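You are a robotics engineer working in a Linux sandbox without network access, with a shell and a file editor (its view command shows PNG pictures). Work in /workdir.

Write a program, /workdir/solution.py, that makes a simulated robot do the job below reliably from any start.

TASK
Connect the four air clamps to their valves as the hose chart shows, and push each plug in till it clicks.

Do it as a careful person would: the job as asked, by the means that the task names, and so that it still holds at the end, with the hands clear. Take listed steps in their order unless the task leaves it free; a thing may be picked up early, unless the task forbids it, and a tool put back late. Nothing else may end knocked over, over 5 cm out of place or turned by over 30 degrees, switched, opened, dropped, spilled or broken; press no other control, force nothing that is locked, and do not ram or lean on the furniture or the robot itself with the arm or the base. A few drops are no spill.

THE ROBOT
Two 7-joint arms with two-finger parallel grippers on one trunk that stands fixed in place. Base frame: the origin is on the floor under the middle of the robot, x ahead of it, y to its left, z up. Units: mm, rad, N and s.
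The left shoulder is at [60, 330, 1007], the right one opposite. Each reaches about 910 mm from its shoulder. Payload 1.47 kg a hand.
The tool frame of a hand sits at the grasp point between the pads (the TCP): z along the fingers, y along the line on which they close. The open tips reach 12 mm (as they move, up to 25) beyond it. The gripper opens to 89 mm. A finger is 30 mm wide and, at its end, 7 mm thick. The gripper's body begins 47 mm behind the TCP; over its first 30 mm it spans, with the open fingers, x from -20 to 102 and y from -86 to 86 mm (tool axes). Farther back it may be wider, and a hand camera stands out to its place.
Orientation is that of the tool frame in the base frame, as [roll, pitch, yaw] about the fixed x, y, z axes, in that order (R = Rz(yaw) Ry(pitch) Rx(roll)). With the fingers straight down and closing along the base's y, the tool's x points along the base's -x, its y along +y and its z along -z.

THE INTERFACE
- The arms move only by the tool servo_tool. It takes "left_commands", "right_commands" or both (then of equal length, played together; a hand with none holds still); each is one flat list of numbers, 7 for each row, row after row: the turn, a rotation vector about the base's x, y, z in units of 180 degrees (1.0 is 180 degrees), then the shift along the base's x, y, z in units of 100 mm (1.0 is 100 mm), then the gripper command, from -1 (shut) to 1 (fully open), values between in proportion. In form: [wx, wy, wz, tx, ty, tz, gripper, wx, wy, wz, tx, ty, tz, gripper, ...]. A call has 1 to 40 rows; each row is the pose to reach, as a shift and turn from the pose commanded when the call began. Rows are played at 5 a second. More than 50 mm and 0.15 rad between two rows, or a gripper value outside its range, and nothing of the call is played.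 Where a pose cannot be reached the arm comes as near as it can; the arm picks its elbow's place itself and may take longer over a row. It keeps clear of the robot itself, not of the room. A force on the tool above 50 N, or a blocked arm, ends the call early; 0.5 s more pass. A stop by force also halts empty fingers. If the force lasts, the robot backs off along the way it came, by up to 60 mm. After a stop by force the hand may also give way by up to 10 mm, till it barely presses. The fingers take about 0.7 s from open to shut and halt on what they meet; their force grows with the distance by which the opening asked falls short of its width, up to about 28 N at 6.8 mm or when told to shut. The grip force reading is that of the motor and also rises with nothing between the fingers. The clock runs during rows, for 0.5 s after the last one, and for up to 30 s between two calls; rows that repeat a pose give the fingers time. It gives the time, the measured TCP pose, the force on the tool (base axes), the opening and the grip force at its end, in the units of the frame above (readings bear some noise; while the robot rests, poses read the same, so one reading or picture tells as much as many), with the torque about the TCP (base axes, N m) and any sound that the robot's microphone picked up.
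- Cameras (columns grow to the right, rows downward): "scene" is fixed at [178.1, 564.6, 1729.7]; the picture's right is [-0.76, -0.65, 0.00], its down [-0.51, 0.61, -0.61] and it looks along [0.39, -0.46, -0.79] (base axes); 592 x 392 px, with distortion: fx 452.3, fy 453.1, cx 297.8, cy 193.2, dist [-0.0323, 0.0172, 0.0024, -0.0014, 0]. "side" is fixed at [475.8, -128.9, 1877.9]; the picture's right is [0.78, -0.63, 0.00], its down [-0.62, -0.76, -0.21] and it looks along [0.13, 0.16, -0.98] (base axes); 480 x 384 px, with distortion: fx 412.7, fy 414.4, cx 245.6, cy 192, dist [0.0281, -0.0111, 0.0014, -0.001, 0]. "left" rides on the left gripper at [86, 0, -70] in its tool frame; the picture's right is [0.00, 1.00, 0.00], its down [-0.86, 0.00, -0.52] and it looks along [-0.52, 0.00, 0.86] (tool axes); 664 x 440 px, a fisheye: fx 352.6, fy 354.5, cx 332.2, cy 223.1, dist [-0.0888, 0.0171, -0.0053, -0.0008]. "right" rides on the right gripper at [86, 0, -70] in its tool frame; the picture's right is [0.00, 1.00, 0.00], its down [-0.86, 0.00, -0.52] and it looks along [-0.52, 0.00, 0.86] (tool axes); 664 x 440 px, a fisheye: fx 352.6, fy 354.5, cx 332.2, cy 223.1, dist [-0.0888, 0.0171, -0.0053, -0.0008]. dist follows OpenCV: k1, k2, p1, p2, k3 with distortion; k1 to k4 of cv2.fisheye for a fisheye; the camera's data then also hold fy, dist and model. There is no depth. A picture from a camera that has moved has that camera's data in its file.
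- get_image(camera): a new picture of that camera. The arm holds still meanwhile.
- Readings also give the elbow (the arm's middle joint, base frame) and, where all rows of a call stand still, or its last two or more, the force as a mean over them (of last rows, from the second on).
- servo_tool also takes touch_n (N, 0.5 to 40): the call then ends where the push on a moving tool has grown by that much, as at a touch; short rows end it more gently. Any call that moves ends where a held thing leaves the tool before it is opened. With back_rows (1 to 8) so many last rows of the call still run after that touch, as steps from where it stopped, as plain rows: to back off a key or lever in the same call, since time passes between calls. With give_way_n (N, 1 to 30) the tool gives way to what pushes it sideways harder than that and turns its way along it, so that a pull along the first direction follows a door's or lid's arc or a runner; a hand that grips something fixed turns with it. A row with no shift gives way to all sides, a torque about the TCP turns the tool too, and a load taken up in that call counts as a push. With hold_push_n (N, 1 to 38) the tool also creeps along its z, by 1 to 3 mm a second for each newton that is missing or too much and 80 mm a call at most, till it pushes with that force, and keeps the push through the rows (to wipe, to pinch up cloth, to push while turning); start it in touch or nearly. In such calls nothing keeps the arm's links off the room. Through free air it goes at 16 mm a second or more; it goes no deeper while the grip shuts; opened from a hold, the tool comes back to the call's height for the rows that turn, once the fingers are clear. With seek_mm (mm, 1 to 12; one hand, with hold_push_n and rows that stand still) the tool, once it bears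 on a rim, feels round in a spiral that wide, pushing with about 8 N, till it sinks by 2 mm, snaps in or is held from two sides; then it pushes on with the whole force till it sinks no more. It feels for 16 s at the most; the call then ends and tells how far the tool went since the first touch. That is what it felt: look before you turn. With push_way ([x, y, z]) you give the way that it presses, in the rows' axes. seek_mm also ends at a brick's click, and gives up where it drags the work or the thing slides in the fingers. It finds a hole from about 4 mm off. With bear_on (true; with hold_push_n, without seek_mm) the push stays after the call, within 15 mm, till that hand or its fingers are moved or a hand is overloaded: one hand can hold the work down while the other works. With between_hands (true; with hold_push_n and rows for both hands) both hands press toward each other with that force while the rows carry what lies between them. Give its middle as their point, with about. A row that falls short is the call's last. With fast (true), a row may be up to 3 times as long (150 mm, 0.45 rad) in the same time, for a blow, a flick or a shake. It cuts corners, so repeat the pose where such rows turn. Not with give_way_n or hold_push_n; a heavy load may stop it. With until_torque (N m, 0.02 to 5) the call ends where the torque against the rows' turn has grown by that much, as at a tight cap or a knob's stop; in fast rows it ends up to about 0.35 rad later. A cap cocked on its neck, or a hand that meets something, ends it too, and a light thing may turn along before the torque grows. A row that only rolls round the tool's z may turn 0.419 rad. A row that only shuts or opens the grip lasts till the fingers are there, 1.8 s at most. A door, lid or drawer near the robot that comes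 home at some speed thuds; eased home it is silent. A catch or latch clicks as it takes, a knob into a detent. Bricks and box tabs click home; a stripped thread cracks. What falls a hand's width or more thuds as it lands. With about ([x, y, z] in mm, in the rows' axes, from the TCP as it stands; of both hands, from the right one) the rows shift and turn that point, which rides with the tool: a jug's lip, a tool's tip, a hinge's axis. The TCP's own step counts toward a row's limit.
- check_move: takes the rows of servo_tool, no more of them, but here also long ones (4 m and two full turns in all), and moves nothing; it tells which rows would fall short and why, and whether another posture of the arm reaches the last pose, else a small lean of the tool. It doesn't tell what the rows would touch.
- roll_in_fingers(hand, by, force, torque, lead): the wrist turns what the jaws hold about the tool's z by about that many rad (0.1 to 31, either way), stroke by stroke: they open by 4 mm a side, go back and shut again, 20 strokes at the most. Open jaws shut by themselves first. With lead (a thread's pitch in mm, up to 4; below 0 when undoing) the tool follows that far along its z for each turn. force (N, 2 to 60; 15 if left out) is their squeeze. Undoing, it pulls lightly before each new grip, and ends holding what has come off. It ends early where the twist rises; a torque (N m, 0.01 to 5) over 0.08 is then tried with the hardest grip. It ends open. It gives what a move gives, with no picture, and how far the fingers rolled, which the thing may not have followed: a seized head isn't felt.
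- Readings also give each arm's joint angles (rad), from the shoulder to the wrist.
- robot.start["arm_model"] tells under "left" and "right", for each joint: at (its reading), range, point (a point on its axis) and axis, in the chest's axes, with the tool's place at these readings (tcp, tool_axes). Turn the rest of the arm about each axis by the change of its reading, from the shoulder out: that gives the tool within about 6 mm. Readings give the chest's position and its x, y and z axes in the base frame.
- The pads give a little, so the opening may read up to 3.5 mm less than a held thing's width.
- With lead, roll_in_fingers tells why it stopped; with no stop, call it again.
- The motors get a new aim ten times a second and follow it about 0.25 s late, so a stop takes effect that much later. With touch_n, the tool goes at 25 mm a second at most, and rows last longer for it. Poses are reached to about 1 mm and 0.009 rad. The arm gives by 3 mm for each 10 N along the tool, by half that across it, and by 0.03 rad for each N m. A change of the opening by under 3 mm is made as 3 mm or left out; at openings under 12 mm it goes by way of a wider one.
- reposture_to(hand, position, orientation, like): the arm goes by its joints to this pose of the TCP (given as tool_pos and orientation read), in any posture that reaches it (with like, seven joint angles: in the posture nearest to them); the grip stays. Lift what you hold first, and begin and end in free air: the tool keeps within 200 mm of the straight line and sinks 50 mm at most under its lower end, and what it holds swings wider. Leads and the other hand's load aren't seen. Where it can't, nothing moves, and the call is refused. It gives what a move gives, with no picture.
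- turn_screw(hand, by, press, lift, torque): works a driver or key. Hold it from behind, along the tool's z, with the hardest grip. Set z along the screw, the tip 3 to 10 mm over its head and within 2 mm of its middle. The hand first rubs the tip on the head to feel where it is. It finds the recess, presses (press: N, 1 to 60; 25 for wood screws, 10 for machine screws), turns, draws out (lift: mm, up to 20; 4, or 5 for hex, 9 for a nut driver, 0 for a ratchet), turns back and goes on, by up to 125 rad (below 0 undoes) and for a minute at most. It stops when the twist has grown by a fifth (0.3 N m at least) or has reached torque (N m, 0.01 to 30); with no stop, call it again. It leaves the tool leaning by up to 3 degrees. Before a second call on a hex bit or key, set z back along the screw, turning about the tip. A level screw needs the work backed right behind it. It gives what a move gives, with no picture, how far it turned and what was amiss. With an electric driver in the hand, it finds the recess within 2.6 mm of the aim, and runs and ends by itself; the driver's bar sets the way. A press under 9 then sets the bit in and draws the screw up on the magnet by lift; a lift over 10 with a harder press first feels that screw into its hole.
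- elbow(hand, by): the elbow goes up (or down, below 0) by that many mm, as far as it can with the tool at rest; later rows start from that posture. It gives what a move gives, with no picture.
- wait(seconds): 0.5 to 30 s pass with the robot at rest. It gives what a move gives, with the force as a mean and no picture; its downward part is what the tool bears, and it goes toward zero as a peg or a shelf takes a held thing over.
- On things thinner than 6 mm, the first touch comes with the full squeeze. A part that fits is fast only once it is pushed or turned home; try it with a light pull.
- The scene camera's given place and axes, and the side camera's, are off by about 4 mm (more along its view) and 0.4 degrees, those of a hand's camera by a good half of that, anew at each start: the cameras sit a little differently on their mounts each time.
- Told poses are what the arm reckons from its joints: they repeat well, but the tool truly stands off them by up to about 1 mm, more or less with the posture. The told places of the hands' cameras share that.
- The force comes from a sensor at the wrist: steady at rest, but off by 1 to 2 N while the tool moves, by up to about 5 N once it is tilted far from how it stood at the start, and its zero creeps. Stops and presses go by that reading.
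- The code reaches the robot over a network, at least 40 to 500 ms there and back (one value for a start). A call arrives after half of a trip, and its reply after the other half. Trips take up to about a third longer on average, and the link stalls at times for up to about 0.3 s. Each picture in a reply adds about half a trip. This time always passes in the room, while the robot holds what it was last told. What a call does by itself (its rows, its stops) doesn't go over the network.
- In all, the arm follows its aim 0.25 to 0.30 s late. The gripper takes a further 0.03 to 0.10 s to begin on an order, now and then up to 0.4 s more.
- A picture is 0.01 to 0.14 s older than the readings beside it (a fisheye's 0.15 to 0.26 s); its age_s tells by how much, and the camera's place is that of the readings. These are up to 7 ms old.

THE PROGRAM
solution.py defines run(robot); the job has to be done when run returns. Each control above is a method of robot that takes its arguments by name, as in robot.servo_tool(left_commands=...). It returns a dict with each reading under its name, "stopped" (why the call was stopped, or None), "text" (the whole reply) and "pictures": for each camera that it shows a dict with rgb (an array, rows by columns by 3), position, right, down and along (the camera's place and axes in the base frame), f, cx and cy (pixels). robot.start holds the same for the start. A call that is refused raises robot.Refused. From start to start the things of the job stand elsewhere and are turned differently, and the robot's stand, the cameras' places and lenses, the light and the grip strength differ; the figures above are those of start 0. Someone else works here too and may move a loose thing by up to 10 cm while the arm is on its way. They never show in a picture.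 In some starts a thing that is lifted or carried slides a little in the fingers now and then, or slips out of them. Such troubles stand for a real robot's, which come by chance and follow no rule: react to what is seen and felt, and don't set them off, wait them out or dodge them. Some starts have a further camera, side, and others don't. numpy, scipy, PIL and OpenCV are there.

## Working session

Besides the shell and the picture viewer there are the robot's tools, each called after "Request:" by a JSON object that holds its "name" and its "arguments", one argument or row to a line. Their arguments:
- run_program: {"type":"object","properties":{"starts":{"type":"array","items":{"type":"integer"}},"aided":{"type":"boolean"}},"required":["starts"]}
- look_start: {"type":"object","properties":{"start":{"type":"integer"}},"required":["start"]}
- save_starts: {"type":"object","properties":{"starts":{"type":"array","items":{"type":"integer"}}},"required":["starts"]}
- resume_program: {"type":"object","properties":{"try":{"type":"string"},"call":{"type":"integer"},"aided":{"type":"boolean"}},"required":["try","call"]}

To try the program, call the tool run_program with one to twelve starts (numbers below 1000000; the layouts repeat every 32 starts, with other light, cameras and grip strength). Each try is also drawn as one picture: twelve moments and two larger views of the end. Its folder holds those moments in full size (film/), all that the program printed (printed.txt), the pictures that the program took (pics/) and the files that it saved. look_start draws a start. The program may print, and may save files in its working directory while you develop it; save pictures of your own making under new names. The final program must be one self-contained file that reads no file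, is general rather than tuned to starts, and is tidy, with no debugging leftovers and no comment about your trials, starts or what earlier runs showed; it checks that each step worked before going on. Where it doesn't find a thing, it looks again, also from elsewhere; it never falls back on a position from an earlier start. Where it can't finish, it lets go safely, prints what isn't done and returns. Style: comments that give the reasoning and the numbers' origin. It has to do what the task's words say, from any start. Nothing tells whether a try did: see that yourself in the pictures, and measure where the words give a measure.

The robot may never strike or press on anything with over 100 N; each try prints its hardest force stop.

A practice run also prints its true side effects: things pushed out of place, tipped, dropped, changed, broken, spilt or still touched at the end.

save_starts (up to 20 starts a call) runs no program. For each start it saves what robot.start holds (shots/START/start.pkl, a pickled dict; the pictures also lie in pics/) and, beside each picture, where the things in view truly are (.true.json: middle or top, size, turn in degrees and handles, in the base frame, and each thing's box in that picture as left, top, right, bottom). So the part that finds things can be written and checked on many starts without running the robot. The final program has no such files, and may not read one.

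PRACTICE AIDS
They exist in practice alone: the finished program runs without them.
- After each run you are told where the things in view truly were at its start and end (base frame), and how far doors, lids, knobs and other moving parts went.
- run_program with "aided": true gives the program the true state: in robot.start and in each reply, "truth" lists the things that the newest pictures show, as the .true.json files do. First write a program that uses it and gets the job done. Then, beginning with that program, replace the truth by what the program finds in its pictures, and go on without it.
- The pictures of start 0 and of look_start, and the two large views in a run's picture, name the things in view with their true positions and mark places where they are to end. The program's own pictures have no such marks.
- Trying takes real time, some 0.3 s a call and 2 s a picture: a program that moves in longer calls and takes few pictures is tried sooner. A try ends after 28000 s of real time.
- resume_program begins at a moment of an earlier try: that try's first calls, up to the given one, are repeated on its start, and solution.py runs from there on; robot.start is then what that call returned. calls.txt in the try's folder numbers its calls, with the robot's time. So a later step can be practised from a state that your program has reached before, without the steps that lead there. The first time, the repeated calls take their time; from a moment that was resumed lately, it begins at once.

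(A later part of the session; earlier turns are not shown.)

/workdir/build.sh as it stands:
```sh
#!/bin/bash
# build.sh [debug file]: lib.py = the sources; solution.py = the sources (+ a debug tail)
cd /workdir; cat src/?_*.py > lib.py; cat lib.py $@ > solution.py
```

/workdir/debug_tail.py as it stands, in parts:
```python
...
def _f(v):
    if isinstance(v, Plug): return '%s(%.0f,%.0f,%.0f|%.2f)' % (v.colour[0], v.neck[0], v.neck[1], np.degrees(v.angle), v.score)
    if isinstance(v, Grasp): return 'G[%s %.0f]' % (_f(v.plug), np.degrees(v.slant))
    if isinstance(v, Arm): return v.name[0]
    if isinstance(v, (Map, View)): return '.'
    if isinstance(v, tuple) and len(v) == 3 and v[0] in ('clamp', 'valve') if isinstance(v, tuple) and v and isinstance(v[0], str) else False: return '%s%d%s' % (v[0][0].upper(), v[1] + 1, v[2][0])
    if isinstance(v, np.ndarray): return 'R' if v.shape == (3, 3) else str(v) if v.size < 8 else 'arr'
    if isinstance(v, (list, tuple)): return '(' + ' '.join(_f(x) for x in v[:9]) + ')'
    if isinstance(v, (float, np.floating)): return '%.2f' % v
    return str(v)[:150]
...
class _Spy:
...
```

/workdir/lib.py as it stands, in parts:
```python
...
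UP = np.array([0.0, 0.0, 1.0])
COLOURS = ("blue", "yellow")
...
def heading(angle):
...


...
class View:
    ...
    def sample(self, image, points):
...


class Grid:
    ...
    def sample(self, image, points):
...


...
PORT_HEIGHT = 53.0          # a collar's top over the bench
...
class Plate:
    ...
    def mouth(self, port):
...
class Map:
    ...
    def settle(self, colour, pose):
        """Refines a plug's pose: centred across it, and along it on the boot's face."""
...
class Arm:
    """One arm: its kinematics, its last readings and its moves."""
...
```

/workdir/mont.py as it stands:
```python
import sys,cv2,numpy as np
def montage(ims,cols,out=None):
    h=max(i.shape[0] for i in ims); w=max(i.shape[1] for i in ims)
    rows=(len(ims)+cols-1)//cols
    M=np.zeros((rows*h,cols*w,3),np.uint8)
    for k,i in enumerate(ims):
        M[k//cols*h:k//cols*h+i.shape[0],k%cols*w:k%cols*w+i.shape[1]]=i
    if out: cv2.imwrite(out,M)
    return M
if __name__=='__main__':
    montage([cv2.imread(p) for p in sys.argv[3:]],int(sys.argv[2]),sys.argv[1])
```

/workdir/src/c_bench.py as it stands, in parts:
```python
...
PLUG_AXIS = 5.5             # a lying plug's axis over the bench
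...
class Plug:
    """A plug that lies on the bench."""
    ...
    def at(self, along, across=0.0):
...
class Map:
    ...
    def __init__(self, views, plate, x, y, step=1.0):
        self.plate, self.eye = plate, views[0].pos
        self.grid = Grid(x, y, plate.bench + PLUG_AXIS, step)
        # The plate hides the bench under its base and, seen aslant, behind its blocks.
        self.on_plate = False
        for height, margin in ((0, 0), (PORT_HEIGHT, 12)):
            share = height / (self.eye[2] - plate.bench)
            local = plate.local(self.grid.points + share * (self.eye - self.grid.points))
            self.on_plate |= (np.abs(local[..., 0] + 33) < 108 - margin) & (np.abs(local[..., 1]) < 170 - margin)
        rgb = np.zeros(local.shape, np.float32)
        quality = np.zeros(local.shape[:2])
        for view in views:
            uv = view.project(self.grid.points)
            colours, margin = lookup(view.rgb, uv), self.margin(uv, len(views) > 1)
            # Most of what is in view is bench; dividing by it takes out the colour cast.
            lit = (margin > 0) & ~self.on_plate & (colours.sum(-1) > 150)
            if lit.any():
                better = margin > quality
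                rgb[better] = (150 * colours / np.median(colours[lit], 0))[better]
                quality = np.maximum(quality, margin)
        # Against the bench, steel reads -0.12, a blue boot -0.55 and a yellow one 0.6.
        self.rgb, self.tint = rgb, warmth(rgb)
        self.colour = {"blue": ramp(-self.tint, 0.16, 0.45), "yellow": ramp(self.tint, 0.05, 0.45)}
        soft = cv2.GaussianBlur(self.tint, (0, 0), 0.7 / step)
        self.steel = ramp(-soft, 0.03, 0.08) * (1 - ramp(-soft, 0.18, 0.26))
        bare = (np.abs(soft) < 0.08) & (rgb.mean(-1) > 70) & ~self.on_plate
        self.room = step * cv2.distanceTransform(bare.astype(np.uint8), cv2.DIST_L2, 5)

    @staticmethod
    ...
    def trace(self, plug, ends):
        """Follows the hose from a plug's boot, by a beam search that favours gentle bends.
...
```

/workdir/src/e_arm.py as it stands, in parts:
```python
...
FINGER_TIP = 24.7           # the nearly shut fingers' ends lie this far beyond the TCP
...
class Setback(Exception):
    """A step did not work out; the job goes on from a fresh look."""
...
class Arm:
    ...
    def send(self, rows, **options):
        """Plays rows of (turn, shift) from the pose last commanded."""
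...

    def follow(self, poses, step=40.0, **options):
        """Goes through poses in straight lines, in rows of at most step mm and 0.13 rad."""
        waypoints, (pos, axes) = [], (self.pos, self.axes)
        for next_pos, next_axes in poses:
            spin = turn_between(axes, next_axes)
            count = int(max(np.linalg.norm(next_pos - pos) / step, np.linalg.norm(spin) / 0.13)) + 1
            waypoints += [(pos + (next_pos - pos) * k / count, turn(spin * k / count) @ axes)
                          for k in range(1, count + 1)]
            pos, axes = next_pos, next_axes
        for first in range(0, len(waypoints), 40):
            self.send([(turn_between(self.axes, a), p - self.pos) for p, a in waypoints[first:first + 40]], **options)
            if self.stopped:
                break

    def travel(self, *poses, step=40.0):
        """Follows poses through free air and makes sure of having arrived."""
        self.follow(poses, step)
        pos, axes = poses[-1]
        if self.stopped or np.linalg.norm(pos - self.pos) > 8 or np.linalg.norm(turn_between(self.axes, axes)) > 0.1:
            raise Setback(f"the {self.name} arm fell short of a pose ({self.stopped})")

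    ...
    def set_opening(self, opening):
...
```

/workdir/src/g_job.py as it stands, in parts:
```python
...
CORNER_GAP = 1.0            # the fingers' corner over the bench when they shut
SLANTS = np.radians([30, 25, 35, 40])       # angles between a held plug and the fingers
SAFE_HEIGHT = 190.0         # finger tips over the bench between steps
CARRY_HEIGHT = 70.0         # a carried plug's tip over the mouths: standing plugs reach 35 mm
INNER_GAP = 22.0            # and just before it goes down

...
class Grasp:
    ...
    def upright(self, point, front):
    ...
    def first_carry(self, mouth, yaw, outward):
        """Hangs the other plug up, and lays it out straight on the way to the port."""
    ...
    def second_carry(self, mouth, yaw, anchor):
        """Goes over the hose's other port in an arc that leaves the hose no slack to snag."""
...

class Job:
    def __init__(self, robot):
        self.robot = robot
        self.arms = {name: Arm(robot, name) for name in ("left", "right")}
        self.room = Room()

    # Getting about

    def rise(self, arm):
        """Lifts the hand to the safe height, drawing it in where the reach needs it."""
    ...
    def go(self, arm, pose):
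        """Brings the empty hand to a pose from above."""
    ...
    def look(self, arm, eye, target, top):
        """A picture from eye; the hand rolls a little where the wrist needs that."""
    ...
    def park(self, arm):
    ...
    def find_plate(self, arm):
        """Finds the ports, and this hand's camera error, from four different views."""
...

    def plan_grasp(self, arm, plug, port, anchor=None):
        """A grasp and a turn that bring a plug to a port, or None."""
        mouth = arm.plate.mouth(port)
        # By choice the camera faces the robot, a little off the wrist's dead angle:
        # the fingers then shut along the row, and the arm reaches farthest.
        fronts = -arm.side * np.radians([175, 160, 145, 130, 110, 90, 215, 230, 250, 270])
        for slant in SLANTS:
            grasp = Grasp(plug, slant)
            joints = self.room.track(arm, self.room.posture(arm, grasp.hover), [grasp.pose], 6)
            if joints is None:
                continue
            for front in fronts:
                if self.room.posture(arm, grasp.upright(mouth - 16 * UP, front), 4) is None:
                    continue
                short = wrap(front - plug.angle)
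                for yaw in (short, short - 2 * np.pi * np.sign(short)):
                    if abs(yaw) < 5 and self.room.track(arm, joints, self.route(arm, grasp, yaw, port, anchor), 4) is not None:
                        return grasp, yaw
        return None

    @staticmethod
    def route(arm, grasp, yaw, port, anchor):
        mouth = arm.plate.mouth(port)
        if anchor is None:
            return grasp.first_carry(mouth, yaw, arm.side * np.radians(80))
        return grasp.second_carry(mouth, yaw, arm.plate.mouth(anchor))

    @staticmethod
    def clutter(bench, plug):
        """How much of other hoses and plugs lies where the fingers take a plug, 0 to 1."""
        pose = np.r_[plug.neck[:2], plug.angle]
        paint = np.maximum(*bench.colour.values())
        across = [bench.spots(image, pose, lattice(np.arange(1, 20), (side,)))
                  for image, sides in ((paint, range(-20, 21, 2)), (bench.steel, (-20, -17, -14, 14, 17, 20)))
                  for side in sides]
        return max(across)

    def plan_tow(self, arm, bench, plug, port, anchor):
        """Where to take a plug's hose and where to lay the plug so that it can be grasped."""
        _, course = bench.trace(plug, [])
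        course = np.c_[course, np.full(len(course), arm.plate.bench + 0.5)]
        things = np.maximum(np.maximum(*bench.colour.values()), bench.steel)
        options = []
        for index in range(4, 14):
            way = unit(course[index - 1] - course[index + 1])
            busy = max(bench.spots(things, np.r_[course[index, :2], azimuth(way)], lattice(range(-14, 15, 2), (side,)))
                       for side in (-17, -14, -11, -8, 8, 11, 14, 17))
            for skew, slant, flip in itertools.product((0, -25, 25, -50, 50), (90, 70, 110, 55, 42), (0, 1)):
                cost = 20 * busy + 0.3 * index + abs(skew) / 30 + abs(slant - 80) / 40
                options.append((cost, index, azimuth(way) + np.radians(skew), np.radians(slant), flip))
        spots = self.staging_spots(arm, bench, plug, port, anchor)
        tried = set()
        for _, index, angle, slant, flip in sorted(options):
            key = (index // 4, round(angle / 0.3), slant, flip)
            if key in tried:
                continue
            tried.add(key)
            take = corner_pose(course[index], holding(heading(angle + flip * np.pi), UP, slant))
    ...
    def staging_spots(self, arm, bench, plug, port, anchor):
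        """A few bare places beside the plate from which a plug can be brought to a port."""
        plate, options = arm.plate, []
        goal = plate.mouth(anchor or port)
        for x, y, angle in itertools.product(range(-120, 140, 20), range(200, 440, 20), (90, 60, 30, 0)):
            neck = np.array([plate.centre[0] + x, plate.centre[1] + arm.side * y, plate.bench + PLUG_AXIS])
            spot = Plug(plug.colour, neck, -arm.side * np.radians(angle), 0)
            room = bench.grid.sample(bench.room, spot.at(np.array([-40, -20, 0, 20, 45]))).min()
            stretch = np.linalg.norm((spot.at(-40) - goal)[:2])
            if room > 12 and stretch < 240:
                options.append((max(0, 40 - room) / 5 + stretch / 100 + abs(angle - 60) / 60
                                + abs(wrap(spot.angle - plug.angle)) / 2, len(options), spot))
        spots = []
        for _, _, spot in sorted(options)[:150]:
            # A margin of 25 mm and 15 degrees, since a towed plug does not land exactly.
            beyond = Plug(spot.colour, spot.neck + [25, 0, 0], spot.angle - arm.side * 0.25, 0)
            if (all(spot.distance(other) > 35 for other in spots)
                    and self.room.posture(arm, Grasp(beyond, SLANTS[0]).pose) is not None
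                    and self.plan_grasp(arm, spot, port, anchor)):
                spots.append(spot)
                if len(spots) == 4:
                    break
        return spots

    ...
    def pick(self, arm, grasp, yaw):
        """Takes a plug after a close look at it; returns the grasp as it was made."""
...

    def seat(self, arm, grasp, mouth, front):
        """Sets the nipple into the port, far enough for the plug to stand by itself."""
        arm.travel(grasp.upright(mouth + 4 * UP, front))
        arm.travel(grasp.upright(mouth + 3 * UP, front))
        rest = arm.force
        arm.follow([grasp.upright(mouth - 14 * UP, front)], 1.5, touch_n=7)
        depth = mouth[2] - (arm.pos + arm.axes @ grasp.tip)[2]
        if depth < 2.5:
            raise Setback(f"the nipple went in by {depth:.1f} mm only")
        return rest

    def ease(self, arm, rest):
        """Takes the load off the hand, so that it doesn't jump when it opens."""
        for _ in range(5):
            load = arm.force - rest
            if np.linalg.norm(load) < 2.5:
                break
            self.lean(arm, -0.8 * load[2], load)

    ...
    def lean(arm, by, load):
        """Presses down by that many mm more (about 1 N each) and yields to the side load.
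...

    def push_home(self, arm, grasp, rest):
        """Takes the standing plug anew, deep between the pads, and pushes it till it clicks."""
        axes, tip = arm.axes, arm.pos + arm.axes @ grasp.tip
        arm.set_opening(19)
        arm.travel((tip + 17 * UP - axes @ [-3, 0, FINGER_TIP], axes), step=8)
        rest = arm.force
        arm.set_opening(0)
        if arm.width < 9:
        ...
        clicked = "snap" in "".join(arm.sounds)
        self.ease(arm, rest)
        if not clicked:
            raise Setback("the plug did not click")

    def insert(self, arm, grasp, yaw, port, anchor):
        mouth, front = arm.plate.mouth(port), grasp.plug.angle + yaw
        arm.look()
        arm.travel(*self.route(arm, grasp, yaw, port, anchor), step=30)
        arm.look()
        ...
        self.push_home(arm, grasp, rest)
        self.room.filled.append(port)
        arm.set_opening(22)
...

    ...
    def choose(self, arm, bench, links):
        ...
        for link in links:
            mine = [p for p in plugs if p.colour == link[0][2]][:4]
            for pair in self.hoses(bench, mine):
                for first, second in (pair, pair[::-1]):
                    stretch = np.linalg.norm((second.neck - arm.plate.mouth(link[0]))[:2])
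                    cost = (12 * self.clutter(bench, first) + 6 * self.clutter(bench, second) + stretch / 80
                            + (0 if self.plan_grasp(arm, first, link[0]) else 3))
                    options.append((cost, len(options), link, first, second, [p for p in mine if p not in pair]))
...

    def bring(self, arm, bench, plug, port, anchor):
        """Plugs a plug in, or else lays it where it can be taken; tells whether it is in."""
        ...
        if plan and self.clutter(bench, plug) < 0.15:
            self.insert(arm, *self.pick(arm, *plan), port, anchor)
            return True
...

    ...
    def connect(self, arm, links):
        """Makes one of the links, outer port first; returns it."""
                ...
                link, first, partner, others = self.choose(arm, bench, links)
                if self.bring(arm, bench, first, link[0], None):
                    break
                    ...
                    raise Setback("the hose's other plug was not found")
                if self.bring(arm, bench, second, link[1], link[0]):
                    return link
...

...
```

View /workdir/start0/pics/000_scene.png

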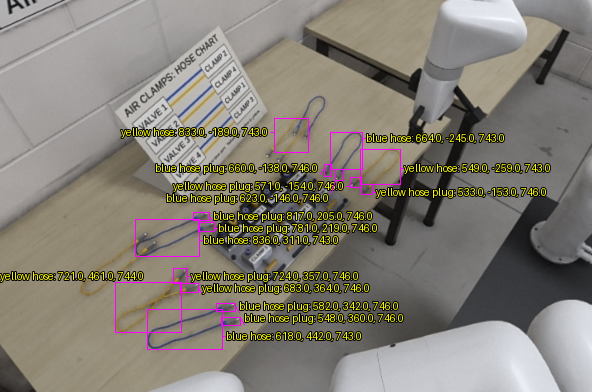

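```bash
cd /workdir; ls runs runs/012_start4 runs/012_start4/pics; cat runs/012_start4/calls.txt | head -60; cat t9.py; cat geo.py; cat t4.py | head -30
```

```text
runs:
003_start0
004_start0
005_start0
006_start0
007_start0
008_start0
009_start0
010_start1
010_start10
010_start11
010_start13
010_start19
010_start2
010_start25
010_start29
010_start31
010_start4
010_start6
010_start8
011_start0
011_start1
011_start4
012_start4

runs/012_start4:
c_0028.jpg
calls.txt
film
film.png
log.txt
m_0024.jpg
pics
printed.txt
solution.py

runs/012_start4/pics:
000_left.json
000_left.png
000_right.json
000_right.png
000_scene.json
000_scene.png
000_side.json
000_side.png
003_right.json
003_right.png
008_right.json
008_right.png
013_right.json
013_right.png
018_right.json
018_right.png
022_left.json
022_left.png
026_right.json
026_right.png
030_right.json
030_right.png
035_right.json
035_right.png
043_left.json
043_left.png
045_left.json
045_left.png
048_left.json
048_left.png
050_left.json
050_left.png
144_right.json
144_right.png
153_right.json
153_right.png
160_left.json
160_left.png
1 2.1 s reposture_to
2 3.6 s wait
3 4.1 s get_image
4 6.6 s reposture_to
5 7.8 s servo_tool
6 9.4 s wait
7 9.8 s get_image
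8 12.0 s reposture_to
9 13.3 s servo_tool
10 14.8 s wait
11 15.3 s get_image
12 19.9 s reposture_to
13 21.1 s servo_tool
14 22.6 s wait
15 23.1 s get_image
16 30.4 s reposture_to
17 31.9 s wait
18 32.4 s get_image
19 36.7 s reposture_to
20 38.2 s wait
21 38.7 s get_image
22 41.8 s servo_tool
23 43.3 s wait
24 43.9 s get_image
25 46.5 s reposture_to
26 48.6 s servo_tool
27 50.1 s wait
28 50.6 s get_image
29 52.7 s servo_tool
30 55.6 s servo_tool
31 57.6 s servo_tool
32 59.5 s servo_tool
33 63.1 s servo_tool
34 63.6 s get_image
35 67.5 s servo_tool
36 68.0 s get_image
37 71.0 s servo_tool
38 71.5 s get_image
39 73.8 s servo_tool
40 74.3 s get_image
41 75.7 s servo_tool
42 77.4 s servo_tool
43 79.1 s servo_tool
44 80.4 s servo_tool
45 81.7 s servo_tool
46 82.9 s servo_tool
47 84.2 s servo_tool
48 85.4 s servo_tool
49 86.7 s servo_tool
50 88.0 s servo_tool
51 89.2 s servo_tool
52 90.5 s servo_tool
53 92.3 s servo_tool
54 93.6 s servo_tool
55 94.8 s servo_tool
56 96.9 s servo_tool
57 98.2 s servo_tool
58 99.8 s servo_tool
59 101.5 s servo_tool
60 102.8 s servo_tool
from lib import *; import pickle,time
np.set_printoptions(precision=2,suppress=True,linewidth=170)
class Rb: start=pickle.load(open('shots/0/start.pkl','rb'))
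j=Job(Rb); arm=j.arms['right']
for cy in (-120,-20,80):
    pl=Plate([668.5,cy,794,0]); arm.plate=j.room.plate=pl
    for x,y,a in ((560,-230,90),(660,-230,90),(740,-230,90),(760,-280,60),(800,-280,0)):
        p=Plug('blue',np.array([x,cy+y,746.5]),np.radians(a),1); out=[]
        t=time.time()
        for port in (('clamp',3,'yellow'),('valve',1,'blue'),('valve',3,'blue'),('clamp',2,'blue')):
            j.room.filled=[] if port[1] in(3,) and port[0]=='clamp' else [('clamp',3,'yellow'),('clamp',3,'blue')]
            r=j.plan_grasp(arm,p,port); out.append(r and (round(np.degrees(r[0].slant)),round(np.degrees(r[1])+a)))
        print(cy,x,y,a,out,'%.1f'%(time.time()-t))
import numpy as np, cv2
def project(cam,P):
    P=np.asarray(P,float); d=P-np.asarray(cam['position'],float)
    x=d@np.asarray(cam['right']); y=d@np.asarray(cam['down']); z=d@np.asarray(cam['along'])
    k=np.asarray(cam.get('dist',[0]*5),float)
    if cam.get('model')=='fisheye':
        r=np.hypot(x,y)+1e-12; t=np.arctan2(r,z); t2=t*t
        td=t*(1+t2*(k[0]+t2*(k[1]+t2*(k[2]+t2*k[3]))))
        u=x/r*td; v=y/r*td
    else:
        z=np.maximum(z,1e-6)
        a=x/z;b=y/z;r2=a*a+b*b; s=1+r2*(k[0]+r2*(k[1]+r2*k[4]))
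        u=a*s+2*k[2]*a*b+k[3]*(r2+2*a*a); v=b*s+k[2]*(r2+2*b*b)+2*k[3]*a*b
    return np.stack([cam['f']*u+cam['cx'],cam.get('fy',cam['f'])*v+cam['cy']],-1)
def ortho(cam,z,x0,x1,y0,y1,s):
    xs=np.arange(x1,x0,-1/s); ys=np.arange(y1,y0,-1/s)
    X,Y=np.meshgrid(xs,ys,indexing='ij')
    uv=project(cam,np.stack([X,Y,np.full_like(X,z)],-1)).astype(np.float32)
    return cv2.remap(cam['rgb'],uv[...,0],uv[...,1],cv2.INTER_CUBIC)
import json,pickle
def load(path):
    c=json.load(open(path.replace('.png','.json'))); c['rgb']=cv2.imread(path)[...,::-1].copy(); return c
def rays(cam,uv):
    uv=np.asarray(uv,float); a=(uv[...,0]-cam['cx'])/cam['f']; b=(uv[...,1]-cam['cy'])/cam.get('fy',cam['f'])
    k=np.asarray(cam['dist'],float)
    if cam['model']=='fisheye':
        td=np.hypot(a,b)+1e-12; t=td.copy()
        for _ in range(12):
            t2=t*t; t=td/(1+t2*(k[0]+t2*(k[1]+t2*(k[2]+t2*k[3]))))
        x,y,z=a/td*np.sin(t),b/td*np.sin(t),np.cos(t)
    else:
        x,y=a.copy(),b.copy()
        for _ in range(12):
            r2=x*x+y*y; s=1+r2*(k[0]+r2*(k[1]+r2*k[4]))
            x,y=(a-2*k[2]*x*y-k[3]*(r2+2*x*x))/s,(b-k[2]*(r2+2*y*y)-2*k[3]*x*y)/s
        z=np.ones_like(x)
    d=x[...,None]*np.array(cam['right'])+y[...,None]*np.array(cam['down'])+z[...,None]*np.array(cam['along'])
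    return d/np.linalg.norm(d,axis=-1,keepdims=True)
def onplane(cam,uv,z):
    d=rays(cam,uv); p=np.array(cam['position']); return p+d*((z-p[2])/d[...,2])[...,None]
def tri(obs):
    A=np.zeros((3,3));b=np.zeros(3)
    for c,uv in obs:
        d=rays(c,uv); M=np.eye(3)-np.outer(d,d); A+=M; b+=M@np.array(c['position'])
    P=np.linalg.solve(A,b); return P,[np.round(project(c,P)-uv,1) for c,uv in obs]
from geo import *; from mont import montage; import glob,sys
def pics(s,h,run='010'):
    return [load(p) for p in sorted(glob.glob(f'runs/{run}_start{s}/pics/*_{h}.png'))[1:]]
if __name__=='__main__':
  for nm,ss in (('a',[1,2,4,6,8,10]),('b',[11,13,19,25,29,31])):
    ims=[]
    for s in ss:
        l=ortho(pics(s,'left')[4],745,460,960,0,620,0.8); r=ortho(pics(s,'right')[4],745,460,960,-620,0,0.8)
        im=np.hstack([l,r])[...,::-1].copy(); cv2.putText(im,str(s),(480,30),0,1,(0,0,255),2); ims.append(im)
    montage(ims,2,f'v/{nm}.png')
```

```bash
cd /workdir; python3 - <<'E'
import cv2,numpy as np
from mont import montage
ims=[cv2.imread(f'runs/012_start4/pics/{n}_right.png') for n in ('035','144','153')]
ims=[cv2.resize(i[170:420,220:444],None,fx=2,fy=2,interpolation=cv2.INTER_CUBIC) for i in ims]
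montage(ims,3,'v/a.png')
E
grep -n "OFF\| T \| E " runs/012_start4/log.txt | tail -32
```

```text
107: 136.8 #85    T [ 1.8  0.5 -3.3] [0.3 0.2 9.8]
109: 138.1 #86    T [ 1.8  0.5 -3.6] [-1.3 -0.4 12.1]
111: 140.0 #87    E [ 1.7  0.5 -3.6] [ 1.6  0.7 -0.8]
116: 146.6 #91 OFF (0, -4) [-0.3 -4.4  4.1] [-0.1 -4.2  4.6] [-0.1 -4.2  4.6]
118: 147.9 #92    T [-0.1 -4.3  3.2] [ 0.2  0.2 -0.3]
120: 149.1 #93    T [-0.1 -4.   1.1] [ 0.1  0.  -0.2]
122: 150.3 #94    T [-0.2 -4.2  0.3] [-0.1  0.1  0.1]
124: 151.6 #95    T [-0.1 -4.2  0.3] [-1.4 -0.6  3.1]
126: 152.9 #96    T [-0.1 -4.1  0.3] [-2.3  0.3  5.5]
128: 154.2 #97    T [-0.  -4.1  0.3] [-2.4 -0.5  8.2]
130: 155.4 #98    T [-0.1 -4.1  0.3] [-0.6 -0.7 10.2]
132: 156.6 #99    T [ 0.3 -4.2  0.3] [-1.7 -0.8 13.1]
134: 158.7 #100    E [-0.3 -4.5  0.6] [ 0.1 -0.5 -0.1]
139: 165.3 #104 OFF (0, 0) [ 0.3 -0.4  3.7] [ 0.3 -0.6  3.7] [ 0.3 -0.5  3.7]
141: 166.5 #105    T [ 0.2 -0.7  2.6] [ 0.4 -0.1  0.3]
143: 167.8 #106    T [ 0.2 -0.7  1.5] [ 0.7 -0.3  0.4]
145: 169.0 #107    T [ 0.6 -0.4 -0.4] [ 0.6 -0.2  0.6]
147: 170.3 #108    T [ 0.9 -0.1 -0.7] [1.1 0.1 1.7]
149: 171.5 #109    T [ 1.2 -0.1 -0.8] [2.2 0.6 4.9]
151: 172.8 #110    T [ 1.   0.5 -2.2] [1.5 0.2 5.5]
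153: 174.0 #111    T [ 0.9  0.6 -2.8] [1.3 0.7 7.1]
155: 175.2 #112    T [ 1.   0.4 -3.2] [1.4 0.1 9.3]
157: 176.5 #113    T [ 0.8  0.7 -4.2] [ 1.6  0.7 10.1]
159: 177.7 #114    T [ 0.8  0.7 -4.8] [ 1.9  0.5 13. ]
163: 182.3 #117    E [ 0.7  0.7 -4.8] [ 0.3  0.2 -0.2]
165: 186.0 #120    T [ 0.7  0.7 -4.7] [0.8 0.1 5.3] 11.5 []
167: 187.4 #121    T [ 0.7  0.7 -4.7] [-0.5 -0.3 10.5] 11.5 []
169: 188.9 #122    T [ 0.9  0.5 -5.1] [-0.7  0.1 15.4] 11.5 []
171: 190.2 #123    T [ 0.9  0.5 -5.5] [-1.6 -0.8 17.3] 11.5 []
173: 191.5 #124    T [ 0.8  0.4 -5.9] [-0.8 -0.4 19.2] 11.5 []
175: 192.8 #125    T [  0.7   0.6 -10.5] [ 2.9  1.2 14.3] 11.5 ['snap']
181: 202.2 #132    E [  0.5   0.5 -10.5] [2.6 2.3 0. ]
```

View /workdir/v/a.png

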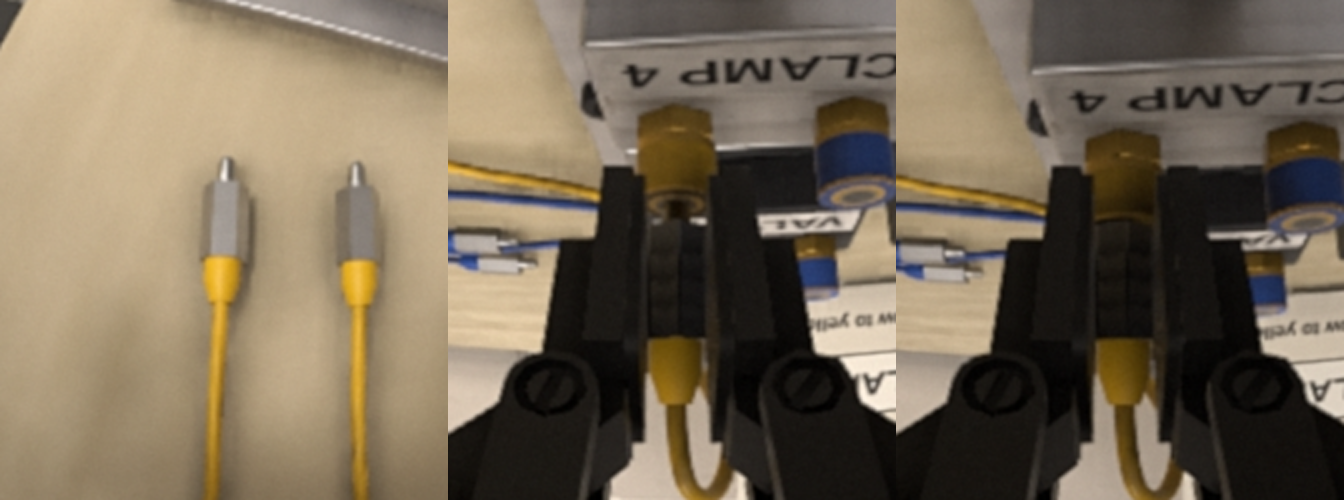

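```bash
cd /workdir; python3 - <<'E'
import re
s=open('src/g_job.py').read()
a=s.index('    def seat(self'); b=s.index('    def ease(self')
s=s[:a]+'''    @staticmethod
    def depth(arm, grasp, mouth):
        return mouth[2] - (arm.pos + arm.axes @ grasp.tip)[2]

    def seat(self, arm, grasp, mouth, front):
        """Sets the nipple into the port, feeling about for it; returns the force at rest."""
        # A plug that has shifted in the fingers is off mostly toward or away from the camera.
        for ahead, aside in ((0, 0), (4, 0), (-4, 0), (0, 3.5), (0, -3.5), (8, 0), (-8, 0)):
            aim = mouth + ahead * heading(front) + aside * heading(front + np.pi / 2)
            arm.travel(grasp.upright(aim + 6 * UP, front))
            arm.travel(grasp.upright(aim + 3 * UP, front), rest=2)
            rest, touched = arm.force, None
            for _ in range(16):
                load, depth = arm.force - rest, self.depth(arm, grasp, mouth)
                if touched is None and load[2] > 1.5:
                    touched = depth
                if load[2] > 11 or depth > 14:
                    break
                if touched is None:
                    arm.send([(np.zeros(3), -2 * UP)])
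                else:
                    self.lean(arm, 3, load)
            # In the hole the nipple sinks by 2 to 4 mm under 11 N; on the rim it stays put.
            if touched is not None and 1.2 < depth - touched and depth < 9:
                return rest
            self.ease(arm, rest)
            arm.travel((arm.pos + (depth + 6) * UP, arm.axes), step=6)
        raise Setback("the port's hole was not found")

'''+s[b:]
a=s.index('    def push_home(self'); b=s.index('    def insert(self')
s=s[:a]+'''    def push(self, arm, grasp, mouth, rest):
        """Leans on the plug till it clicks, which takes about 22 N; tells whether it did."""
        arm.sounds.clear()
        for _ in range(16):
            load = arm.force - rest
            if "snap" in "".join(arm.sounds) or load[2] > 33 or self.depth(arm, grasp, mouth) > 15:
                break
            self.lean(arm, 4 if load[2] < 16 else 2.5, load)
        self.ease(arm, rest)
        return "snap" in "".join(arm.sounds)

    def regrip(self, arm, grasp, mouth):
        """Takes the standing plug anew, deeper between the pads, where it holds more."""
        axes = arm.axes
        arm.set_opening(19)
        arm.travel((mouth + 12 * UP - axes @ [-3, 0, FINGER_TIP], axes), step=8, rest=2)
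        rest = arm.force
        arm.set_opening(0)
        grasp.tip = (mouth - 5 * UP - arm.pos) @ arm.axes
        if arm.width < 9:
            raise Setback("the plug did not stay in the port")
        return rest

'''+s[b:]
s=s.replace('''        self.ease(arm, rest)
        self.push_home(arm, grasp, rest)
''','''        if not (self.push(arm, grasp, mouth, rest) or self.push(arm, grasp, mouth, self.regrip(arm, grasp, mouth))):
            raise Setback("the plug did not click")
''')
open('src/g_job.py','w').write(s)
s=open('src/e_arm.py').read()
s=s.replace('''    def follow(self, poses, step=40.0, **options):
        """Goes through poses in straight lines, in rows of at most step mm and 0.13 rad."""''','''    def follow(self, poses, step=40.0, rest=0, **options):
        """Goes through poses in straight lines, in rows of at most step mm and 0.13 rad.

        The last row is repeated rest times, for the arm to settle.
        """''')
s=s.replace('''        for first in range(0, len(waypoints), 40):''','''        waypoints += waypoints[-1:] * rest
        for first in range(0, len(waypoints), 40):''')
s=s.replace('''    def travel(self, *poses, step=40.0):''','''    def travel(self, *poses, step=40.0, rest=0):''').replace('self.follow(poses, step)','self.follow(poses, step, rest)')
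open('src/e_arm.py','w').write(s)
E
grep -n "touch_n" src/g_job.py; sed -i 's/for _n in .find_plate survey tow pick seat push_home insert/for _n in '"'"'find_plate survey tow pick seat push regrip insert/' debug_tail.py; grep -n "for _n in" debug_tail.py
```

```text
265:        arm.follow([shifted(pose, -5 * UP)], 1.5, touch_n=3)
30:for _n in 'find_plate survey tow pick seat push regrip insert connect recover park bring unplug rescue verify sweep'.split(): _wrap(Job, _n)
31:for _n in 'choose free_end plan_tow staging_spots hoses'.split(): _wrap(Job, _n, True)
```

```bash
cd /workdir; python3 - <<'E'
s=open('src/g_job.py').read()
s=s.replace('''class Job:
    def __init__''','''class Errand:
    """Where a plug has to go.

    A hose's first plug has a direction outward from its port in which the rest
    of the hose is to be laid; its second has the anchor, the first one's port.
    """

    def __init__(self, plate, port, anchor=None, outward=None):
        self.port, self.mouth, self.outward = port, plate.mouth(port), outward
        self.anchor = None if anchor is None else plate.mouth(anchor)

    def route(self, grasp, yaw):
        if self.anchor is None:
            return grasp.first_carry(self.mouth, yaw, self.outward)
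        return grasp.second_carry(self.mouth, yaw, self.anchor)


class Job:
    def __init__''')
a=s.index('    @staticmethod\n    def route'); b=s.index('    @staticmethod\n    def clutter')
s=s[:a]+'''    def landing(self, arm, bench, link, pair):
        """The direction from a link's outer port in which its second plug finds most room."""
        room = bench.room_without(np.concatenate(
            [np.r_[bench.trace(plug, [])[1], plug.at(np.arange(-12, 33, 4.0))[:, :2]] for plug in pair]))
        mouth, errand = arm.plate.mouth(link[0]), Errand(arm.plate, link[1], link[0])
        options = []
        for angle in arm.side * np.radians(np.arange(40, 121, 8)):
            spot = Plug(link[0][2], mouth + LANDING * heading(angle) + (PLUG_AXIS - PORT_HEIGHT) * UP, angle, 0)
            gaps = bench.grid.sample(room, spot.at(np.arange(-30, 61, 15.0)))
            options.append((np.minimum(gaps, 45).mean() + 0.5 * min(gaps.min(), 30) - 8 * abs(abs(angle) - 1.3), angle, spot))
        options.sort(key=lambda option: -option[0])
        return next((angle for _, angle, spot in options if self.plan_grasp(arm, spot, errand)), options[0][1])

'''+s[b:]
s=s.replace('def plan_grasp(self, arm, plug, port, anchor=None):','def plan_grasp(self, arm, plug, errand):')
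s=s.replace('''        """A grasp and a turn that bring a plug to a port, or None."""
        mouth = arm.plate.mouth(port)
''','''        """A grasp and a turn that bring a plug to its port, or None."""
''')
s=s.replace('grasp.upright(mouth - 16 * UP, front), 4)','grasp.upright(errand.mouth - 14 * UP, front), 4)')
s=s.replace('self.route(arm, grasp, yaw, port, anchor), 4)','errand.route(grasp, yaw), 4)')
s=s.replace('[175, 160, 145, 130, 110, 90, 215, 230, 250, 270]','[175, 160, 145, 130, 215, 230]')
s=s.replace('plug, port, anchor)','plug, errand)').replace('spot, port, anchor)','spot, errand)')
s=s.replace('goal = plate.mouth(anchor or port)','goal = errand.mouth if errand.anchor is None else errand.anchor')
s=s.replace('''    def insert(self, arm, grasp, yaw, port, anchor):
        mouth, front = arm.plate.mouth(port), grasp.plug.angle + yaw''','''    def insert(self, arm, grasp, yaw, errand):
        mouth, front = errand.mouth, grasp.plug.angle + yaw''')
s=s.replace('self.route(arm, grasp, yaw, port, anchor), step=30','errand.route(grasp, yaw), step=30').replace('self.room.filled.append(port)','self.room.filled.append(errand.port)')
s=s.replace('*self.pick(arm, *plan), port, anchor)','*self.pick(arm, *plan), errand)')
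s=s.replace('(0 if self.plan_grasp(arm, first, link[0]) else 3))','(0 if self.plan_grasp(arm, first, errand) else 3))')
s=s.replace('''            mine = [p for p in plugs if p.colour == link[0][2]][:4]
''','''            mine = [p for p in plugs if p.colour == link[0][2]][:4]
            errand = Errand(arm.plate, link[0], outward=arm.side * 1.3)
''')
s=s.replace('''                if self.bring(arm, bench, first, link[0], None):''','''                outward = self.landing(arm, bench, link, (first, partner))
                if self.bring(arm, bench, first, Errand(arm.plate, link[0], outward=outward)):''')
s=s.replace('self.bring(arm, bench, second, link[1], link[0])','self.bring(arm, bench, second, Errand(arm.plate, link[1], link[0]))')
s=s.replace('SLANTS = np.radians([30, 25, 35, 40])       #','SLANTS = np.radians([30, 25, 35, 40, 45])   #')
s=s.replace('INNER_GAP = 22.0 ','LANDING = 195.0             # a hose laid out straight ends this far from its first port\nINNER_GAP = 22.0 ')
open('src/g_job.py','w').write(s)
s=open('src/c_bench.py').read()
s=s.replace('''        bare = (np.abs(soft) < 0.08) & (rgb.mean(-1) > 70) & ~self.on_plate
        self.room = step * cv2.distanceTransform(bare.astype(np.uint8), cv2.DIST_L2, 5)
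''','''        self.bare = (np.abs(soft) < 0.08) & (rgb.mean(-1) > 70)
        self.room = self.room_without([])

    def room_without(self, points):
        """Each place's distance to the nearest thing, leaving out what lies along the points."""
        bare = self.bare.astype(np.uint8)
        for point in points:
            row, column = np.rint((point - self.grid.origin) / self.grid.step).astype(int).tolist()
            cv2.circle(bare, (column, row), int(10 / self.grid.step), 1, -1)
        return self.grid.step * cv2.distanceTransform(bare * ~self.on_plate, cv2.DIST_L2, 5)
''')
open('src/c_bench.py','w').write(s)
s=open('debug_tail.py').read()
s=s.replace("'choose free_end","'landing choose free_end").replace("    if isinstance(v, Arm)","    if isinstance(v, Errand): return 'E' + _f(v.port)\n    if isinstance(v, Arm)")
open('debug_tail.py','w').write(s)
E
grep -n "port, anchor\|anchor)" src/g_job.py
cat > exp2.py <<'E'

def run(robot):
  robot=_Spy(robot); j=Job(robot); L,R=j.arms['left'],j.arms['right']
  try:
    j.find_plate(R); c=R.plate.centre
    j.look(L,[c[0]-250,c[1]+230,1060],[c[0]-0,c[1]-100,830],[-1,0.9,0])
    def obs(): robot.get_image(camera='left')
    tr=Arm.travel
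    def travel(a,*p,**k):
        if len(p)>8 and k.get('step')==30:
            n=len(p)
            for part in (p[:n//2],p[n//2:3*n//4],p[3*n//4:]): tr(a,*part,**k); obs()
        else: tr(a,*p,**k)
    Arm.travel=travel
    links=[(('clamp',3,c),('valve',1,c)) for c in COLOURS]
    while links: links.remove(j.connect(R,links)); obs()
    j.park(R); obs()
  except Exception: _tb.print_exc(file=_log); print(_tb.format_exc()[-300:])
  print('end t=%.0f calls=%d' % (_S['t'], _S['call']))
E
./build.sh debug_tail.py exp2.py; python3 -c "import solution"; rm -f log.txt
```

```text
70:    def second_carry(self, mouth, yaw, anchor):
73:        return self.carry([((tip + anchor) / 2 + 170 * UP, 0.5, 0.3 * yaw), (anchor + 190 * UP, np.pi / 2, 0.75 * yaw),
84:    def __init__(self, plate, port, anchor=None, outward=None):
86:        self.anchor = None if anchor is None else plate.mouth(anchor)
91:        return grasp.second_carry(self.mouth, yaw, self.anchor)
```

Request:
{"name": "run_program", "arguments": {
  "starts": [4,0,1]
}}

```text
start 4: the program ran to its end; ended at 622 s after 339 calls; force stops 0; side effects: none; picture: runs/013_start4/film.png
truly, at the start (base frame, mm): blue hose middle [637.0, 323.0, 744.0]; blue hose plug middle [627.0, 216.0, 746.0], turned -116.0 degrees; blue hose plug middle [590.0, 225.0, 746.0], turned 157.0 degrees; yellow hose middle [628.0, -360.0, 743.0]; yellow hose plug middle [620.0, -254.0, 746.0], turned 104.0 degrees; yellow hose plug middle [583.0, -263.0, 746.0], turned 104.0 degrees; blue hose middle [779.0, -241.0, 746.0]; blue hose plug middle [820.0, -144.0, 746.0], turned 98.0 degrees; blue hose plug middle [783.0, -135.0, 746.0], turned 74.0 degrees; yellow hose middle [663.0, 328.0, 743.0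]; yellow hose plug middle [705.0, 227.0, 746.0], turned 26.0 degrees; yellow hose plug middle [667.0, 223.0, 746.0], turned 24.0 degrees; blue hose middle [768.0, 326.0, 743.0]; blue hose plug middle [780.0, 220.0, 746.0], turned 86.0 degrees; blue hose plug middle [742.0, 222.0, 746.0], turned 86.0 degrees; yellow hose middle [741.0, -407.0, 743.0]
truly, at the end (base frame, mm): blue hose middle [637.0, 323.0, 744.0]; blue hose plug middle [627.0, 216.0, 746.0], turned -116.0 degrees; blue hose plug middle [590.0, 225.0, 746.0], turned 157.0 degrees; yellow hose middle [714.0, -105.0, 844.0]; yellow hose plug middle [712.0, 2.0, 806.0], turned -35.0 degrees; yellow hose plug middle [624.0, -158.0, 808.0], turned -8.0 degrees; blue hose middle [653.0, -4.0, 846.0]; blue hose plug middle [625.0, -122.0, 807.0], turned 173.0 degrees; blue hose plug middle [712.0, 38.0, 806.0], turned -67.0 degrees; yellow hose middle [663.0, 328.0, 743.0]; yellow hose plug middle [705.0, 227.0, 746.0], turned 26.0 degrees; yellow hose plug middle [667.0, 223.0, 746.0], turned 24.0 degrees; blue hose middle [768.0, 326.0, 743.0]; blue hose plug middle [780.0, 220.0, 746.0], turned 86.0 degrees; blue hose plug middle [742.0, 222.0, 746.0], turned 86.0 degrees; yellow hose middle [753.0, -407.0, 743.0]
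end t=621 calls=339

start 0: the program ran to its end; ended at 307 s after 233 calls; force stops 0; side effects: none; picture: runs/013_start0/film.png
truly, at the start (base frame, mm): blue hose middle [618.0, 442.0, 743.0]; blue hose plug middle [582.0, 342.0, 746.0], turned 105.0 degrees; blue hose plug middle [548.0, 360.0, 746.0], turned 52.0 degrees; yellow hose middle [549.0, -259.0, 743.0]; yellow hose plug middle [571.0, -154.0, 746.0], turned 88.0 degrees; yellow hose plug middle [533.0, -153.0, 746.0], turned 88.0 degrees; blue hose middle [664.0, -245.0, 743.0]; blue hose plug middle [660.0, -138.0, 746.0], turned 102.0 degrees; blue hose plug middle [623.0, -146.0, 746.0], turned 102.0 degrees; yellow hose middle [721.0, 461.0, 744.0]; yellow hose plug middle [724.0, 357.0, 746.0], turned -84.0 degrees; yellow hose plug middle [683.0, 364.0, 746.0], turned -109.0 degrees; blue hose middle [836.0, 311.0, 743.0]; blue hose plug middle [817.0, 205.0, 746.0], turned 3.0 degrees; blue hose plug middle [781.0, 219.0, 746.0], turned 41.0 degrees; yellow hose middle [833.0, -189.0, 743.0]
truly, at the end (base frame, mm): blue hose middle [618.0, 442.0, 743.0]; blue hose plug middle [582.0, 342.0, 746.0], turned 105.0 degrees; blue hose plug middle [548.0, 360.0, 746.0], turned 52.0 degrees; yellow hose middle [713.0, -33.0, 795.0]; yellow hose plug middle [776.0, 35.0, 753.0], turned 132.0 degrees; yellow hose plug middle [625.0, -58.0, 806.0], turned -13.0 degrees; blue hose middle [673.0, -243.0, 743.0]; blue hose plug middle [660.0, -138.0, 746.0], turned 170.0 degrees; blue hose plug middle [623.0, -147.0, 746.0], turned 10.0 degrees; yellow hose middle [721.0, 461.0, 744.0]; yellow hose plug middle [724.0, 357.0, 746.0], turned -84.0 degrees; yellow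 hose plug middle [683.0, 364.0, 746.0], turned -109.0 degrees; blue hose middle [836.0, 311.0, 743.0]; blue hose plug middle [817.0, 205.0, 746.0], turned 3.0 degrees; blue hose plug middle [781.0, 219.0, 746.0], turned 41.0 degrees; yellow hose middle [833.0, -189.0, 743.0]
trying again: the port's hole was not found
trying again: the plug is out of reach
trying again: the plug is out of reach
trying again: the plug is out of reach
trying again: the plug is out of reach
                            ~~~~~~~~~^^^^^^^^^
  File "solution.py", line 1136, in g
    try: r = f(*a, **k)
             ~^^^^^^^^^
  File "solution.py", line 1085, in connect
    raise Setback("a hose's second plug could not be put in")
<run_path>.Setback: a hose's second plug could not be put in

end t=307 calls=233

start 1: the program ran to its end; ended at 424 s after 296 calls; force stops 0; side effects: none; picture: runs/013_start1/film.png
truly, at the start (base frame, mm): blue hose middle [573.0, 264.0, 743.0]; blue hose plug middle [569.0, 157.0, 746.0], turned 78.0 degrees; blue hose plug middle [532.0, 165.0, 746.0], turned 78.0 degrees; yellow hose middle [608.0, -430.0, 743.0]; yellow hose plug middle [610.0, -323.0, 746.0], turned 99.0 degrees; yellow hose plug middle [572.0, -329.0, 746.0], turned 99.0 degrees; blue hose middle [730.0, -320.0, 746.0]; blue hose plug middle [806.0, -245.0, 746.0], turned 47.0 degrees; blue hose plug middle [768.0, -242.0, 746.0], turned 160.0 degrees; yellow hose middle [696.0, 273.0, 743.0]; yellow hose plug middle [699.0, 166.0, 746.0], turned 81.0 degrees; yellow hose plug middle [661.0, 172.0, 746.0], turned 81.0 degrees; blue hose middle [761.0, 257.0, 743.0]; blue hose plug middle [770.0, 150.0, 746.0], turned 85.0 degrees; blue hose plug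 middle [732.0, 153.0, 746.0], turned 84.0 degrees; yellow hose middle [745.0, -435.0, 743.0]
truly, at the end (base frame, mm): blue hose middle [573.0, 264.0, 743.0]; blue hose plug middle [569.0, 157.0, 746.0], turned 78.0 degrees; blue hose plug middle [532.0, 165.0, 746.0], turned 78.0 degrees; yellow hose middle [656.0, -121.0, 830.0]; yellow hose plug middle [712.0, -48.0, 806.0], turned -132.0 degrees; yellow hose plug middle [625.0, -208.0, 806.0], turned -5.0 degrees; blue hose middle [730.0, -320.0, 746.0]; blue hose plug middle [806.0, -245.0, 746.0], turned 83.0 degrees; blue hose plug middle [768.0, -242.0, 746.0], turned 156.0 degrees; yellow hose middle [696.0, 273.0, 743.0]; yellow hose plug middle [699.0, 166.0, 746.0], turned 81.0 degrees; yellow hose plug middle [661.0, 172.0, 746.0], turned 81.0 degrees; blue hose middle [761.0, 257.0, 743.0]; blue hose plug middle [770.0, 150.0, 746.0], turned 85.0 degrees; blue hose plug middle [732.0, 153.0, 746.0], turned 84.0 degrees; yellow hose middle [740.0, -435.0, 743.0]
end t=424 calls=296
```

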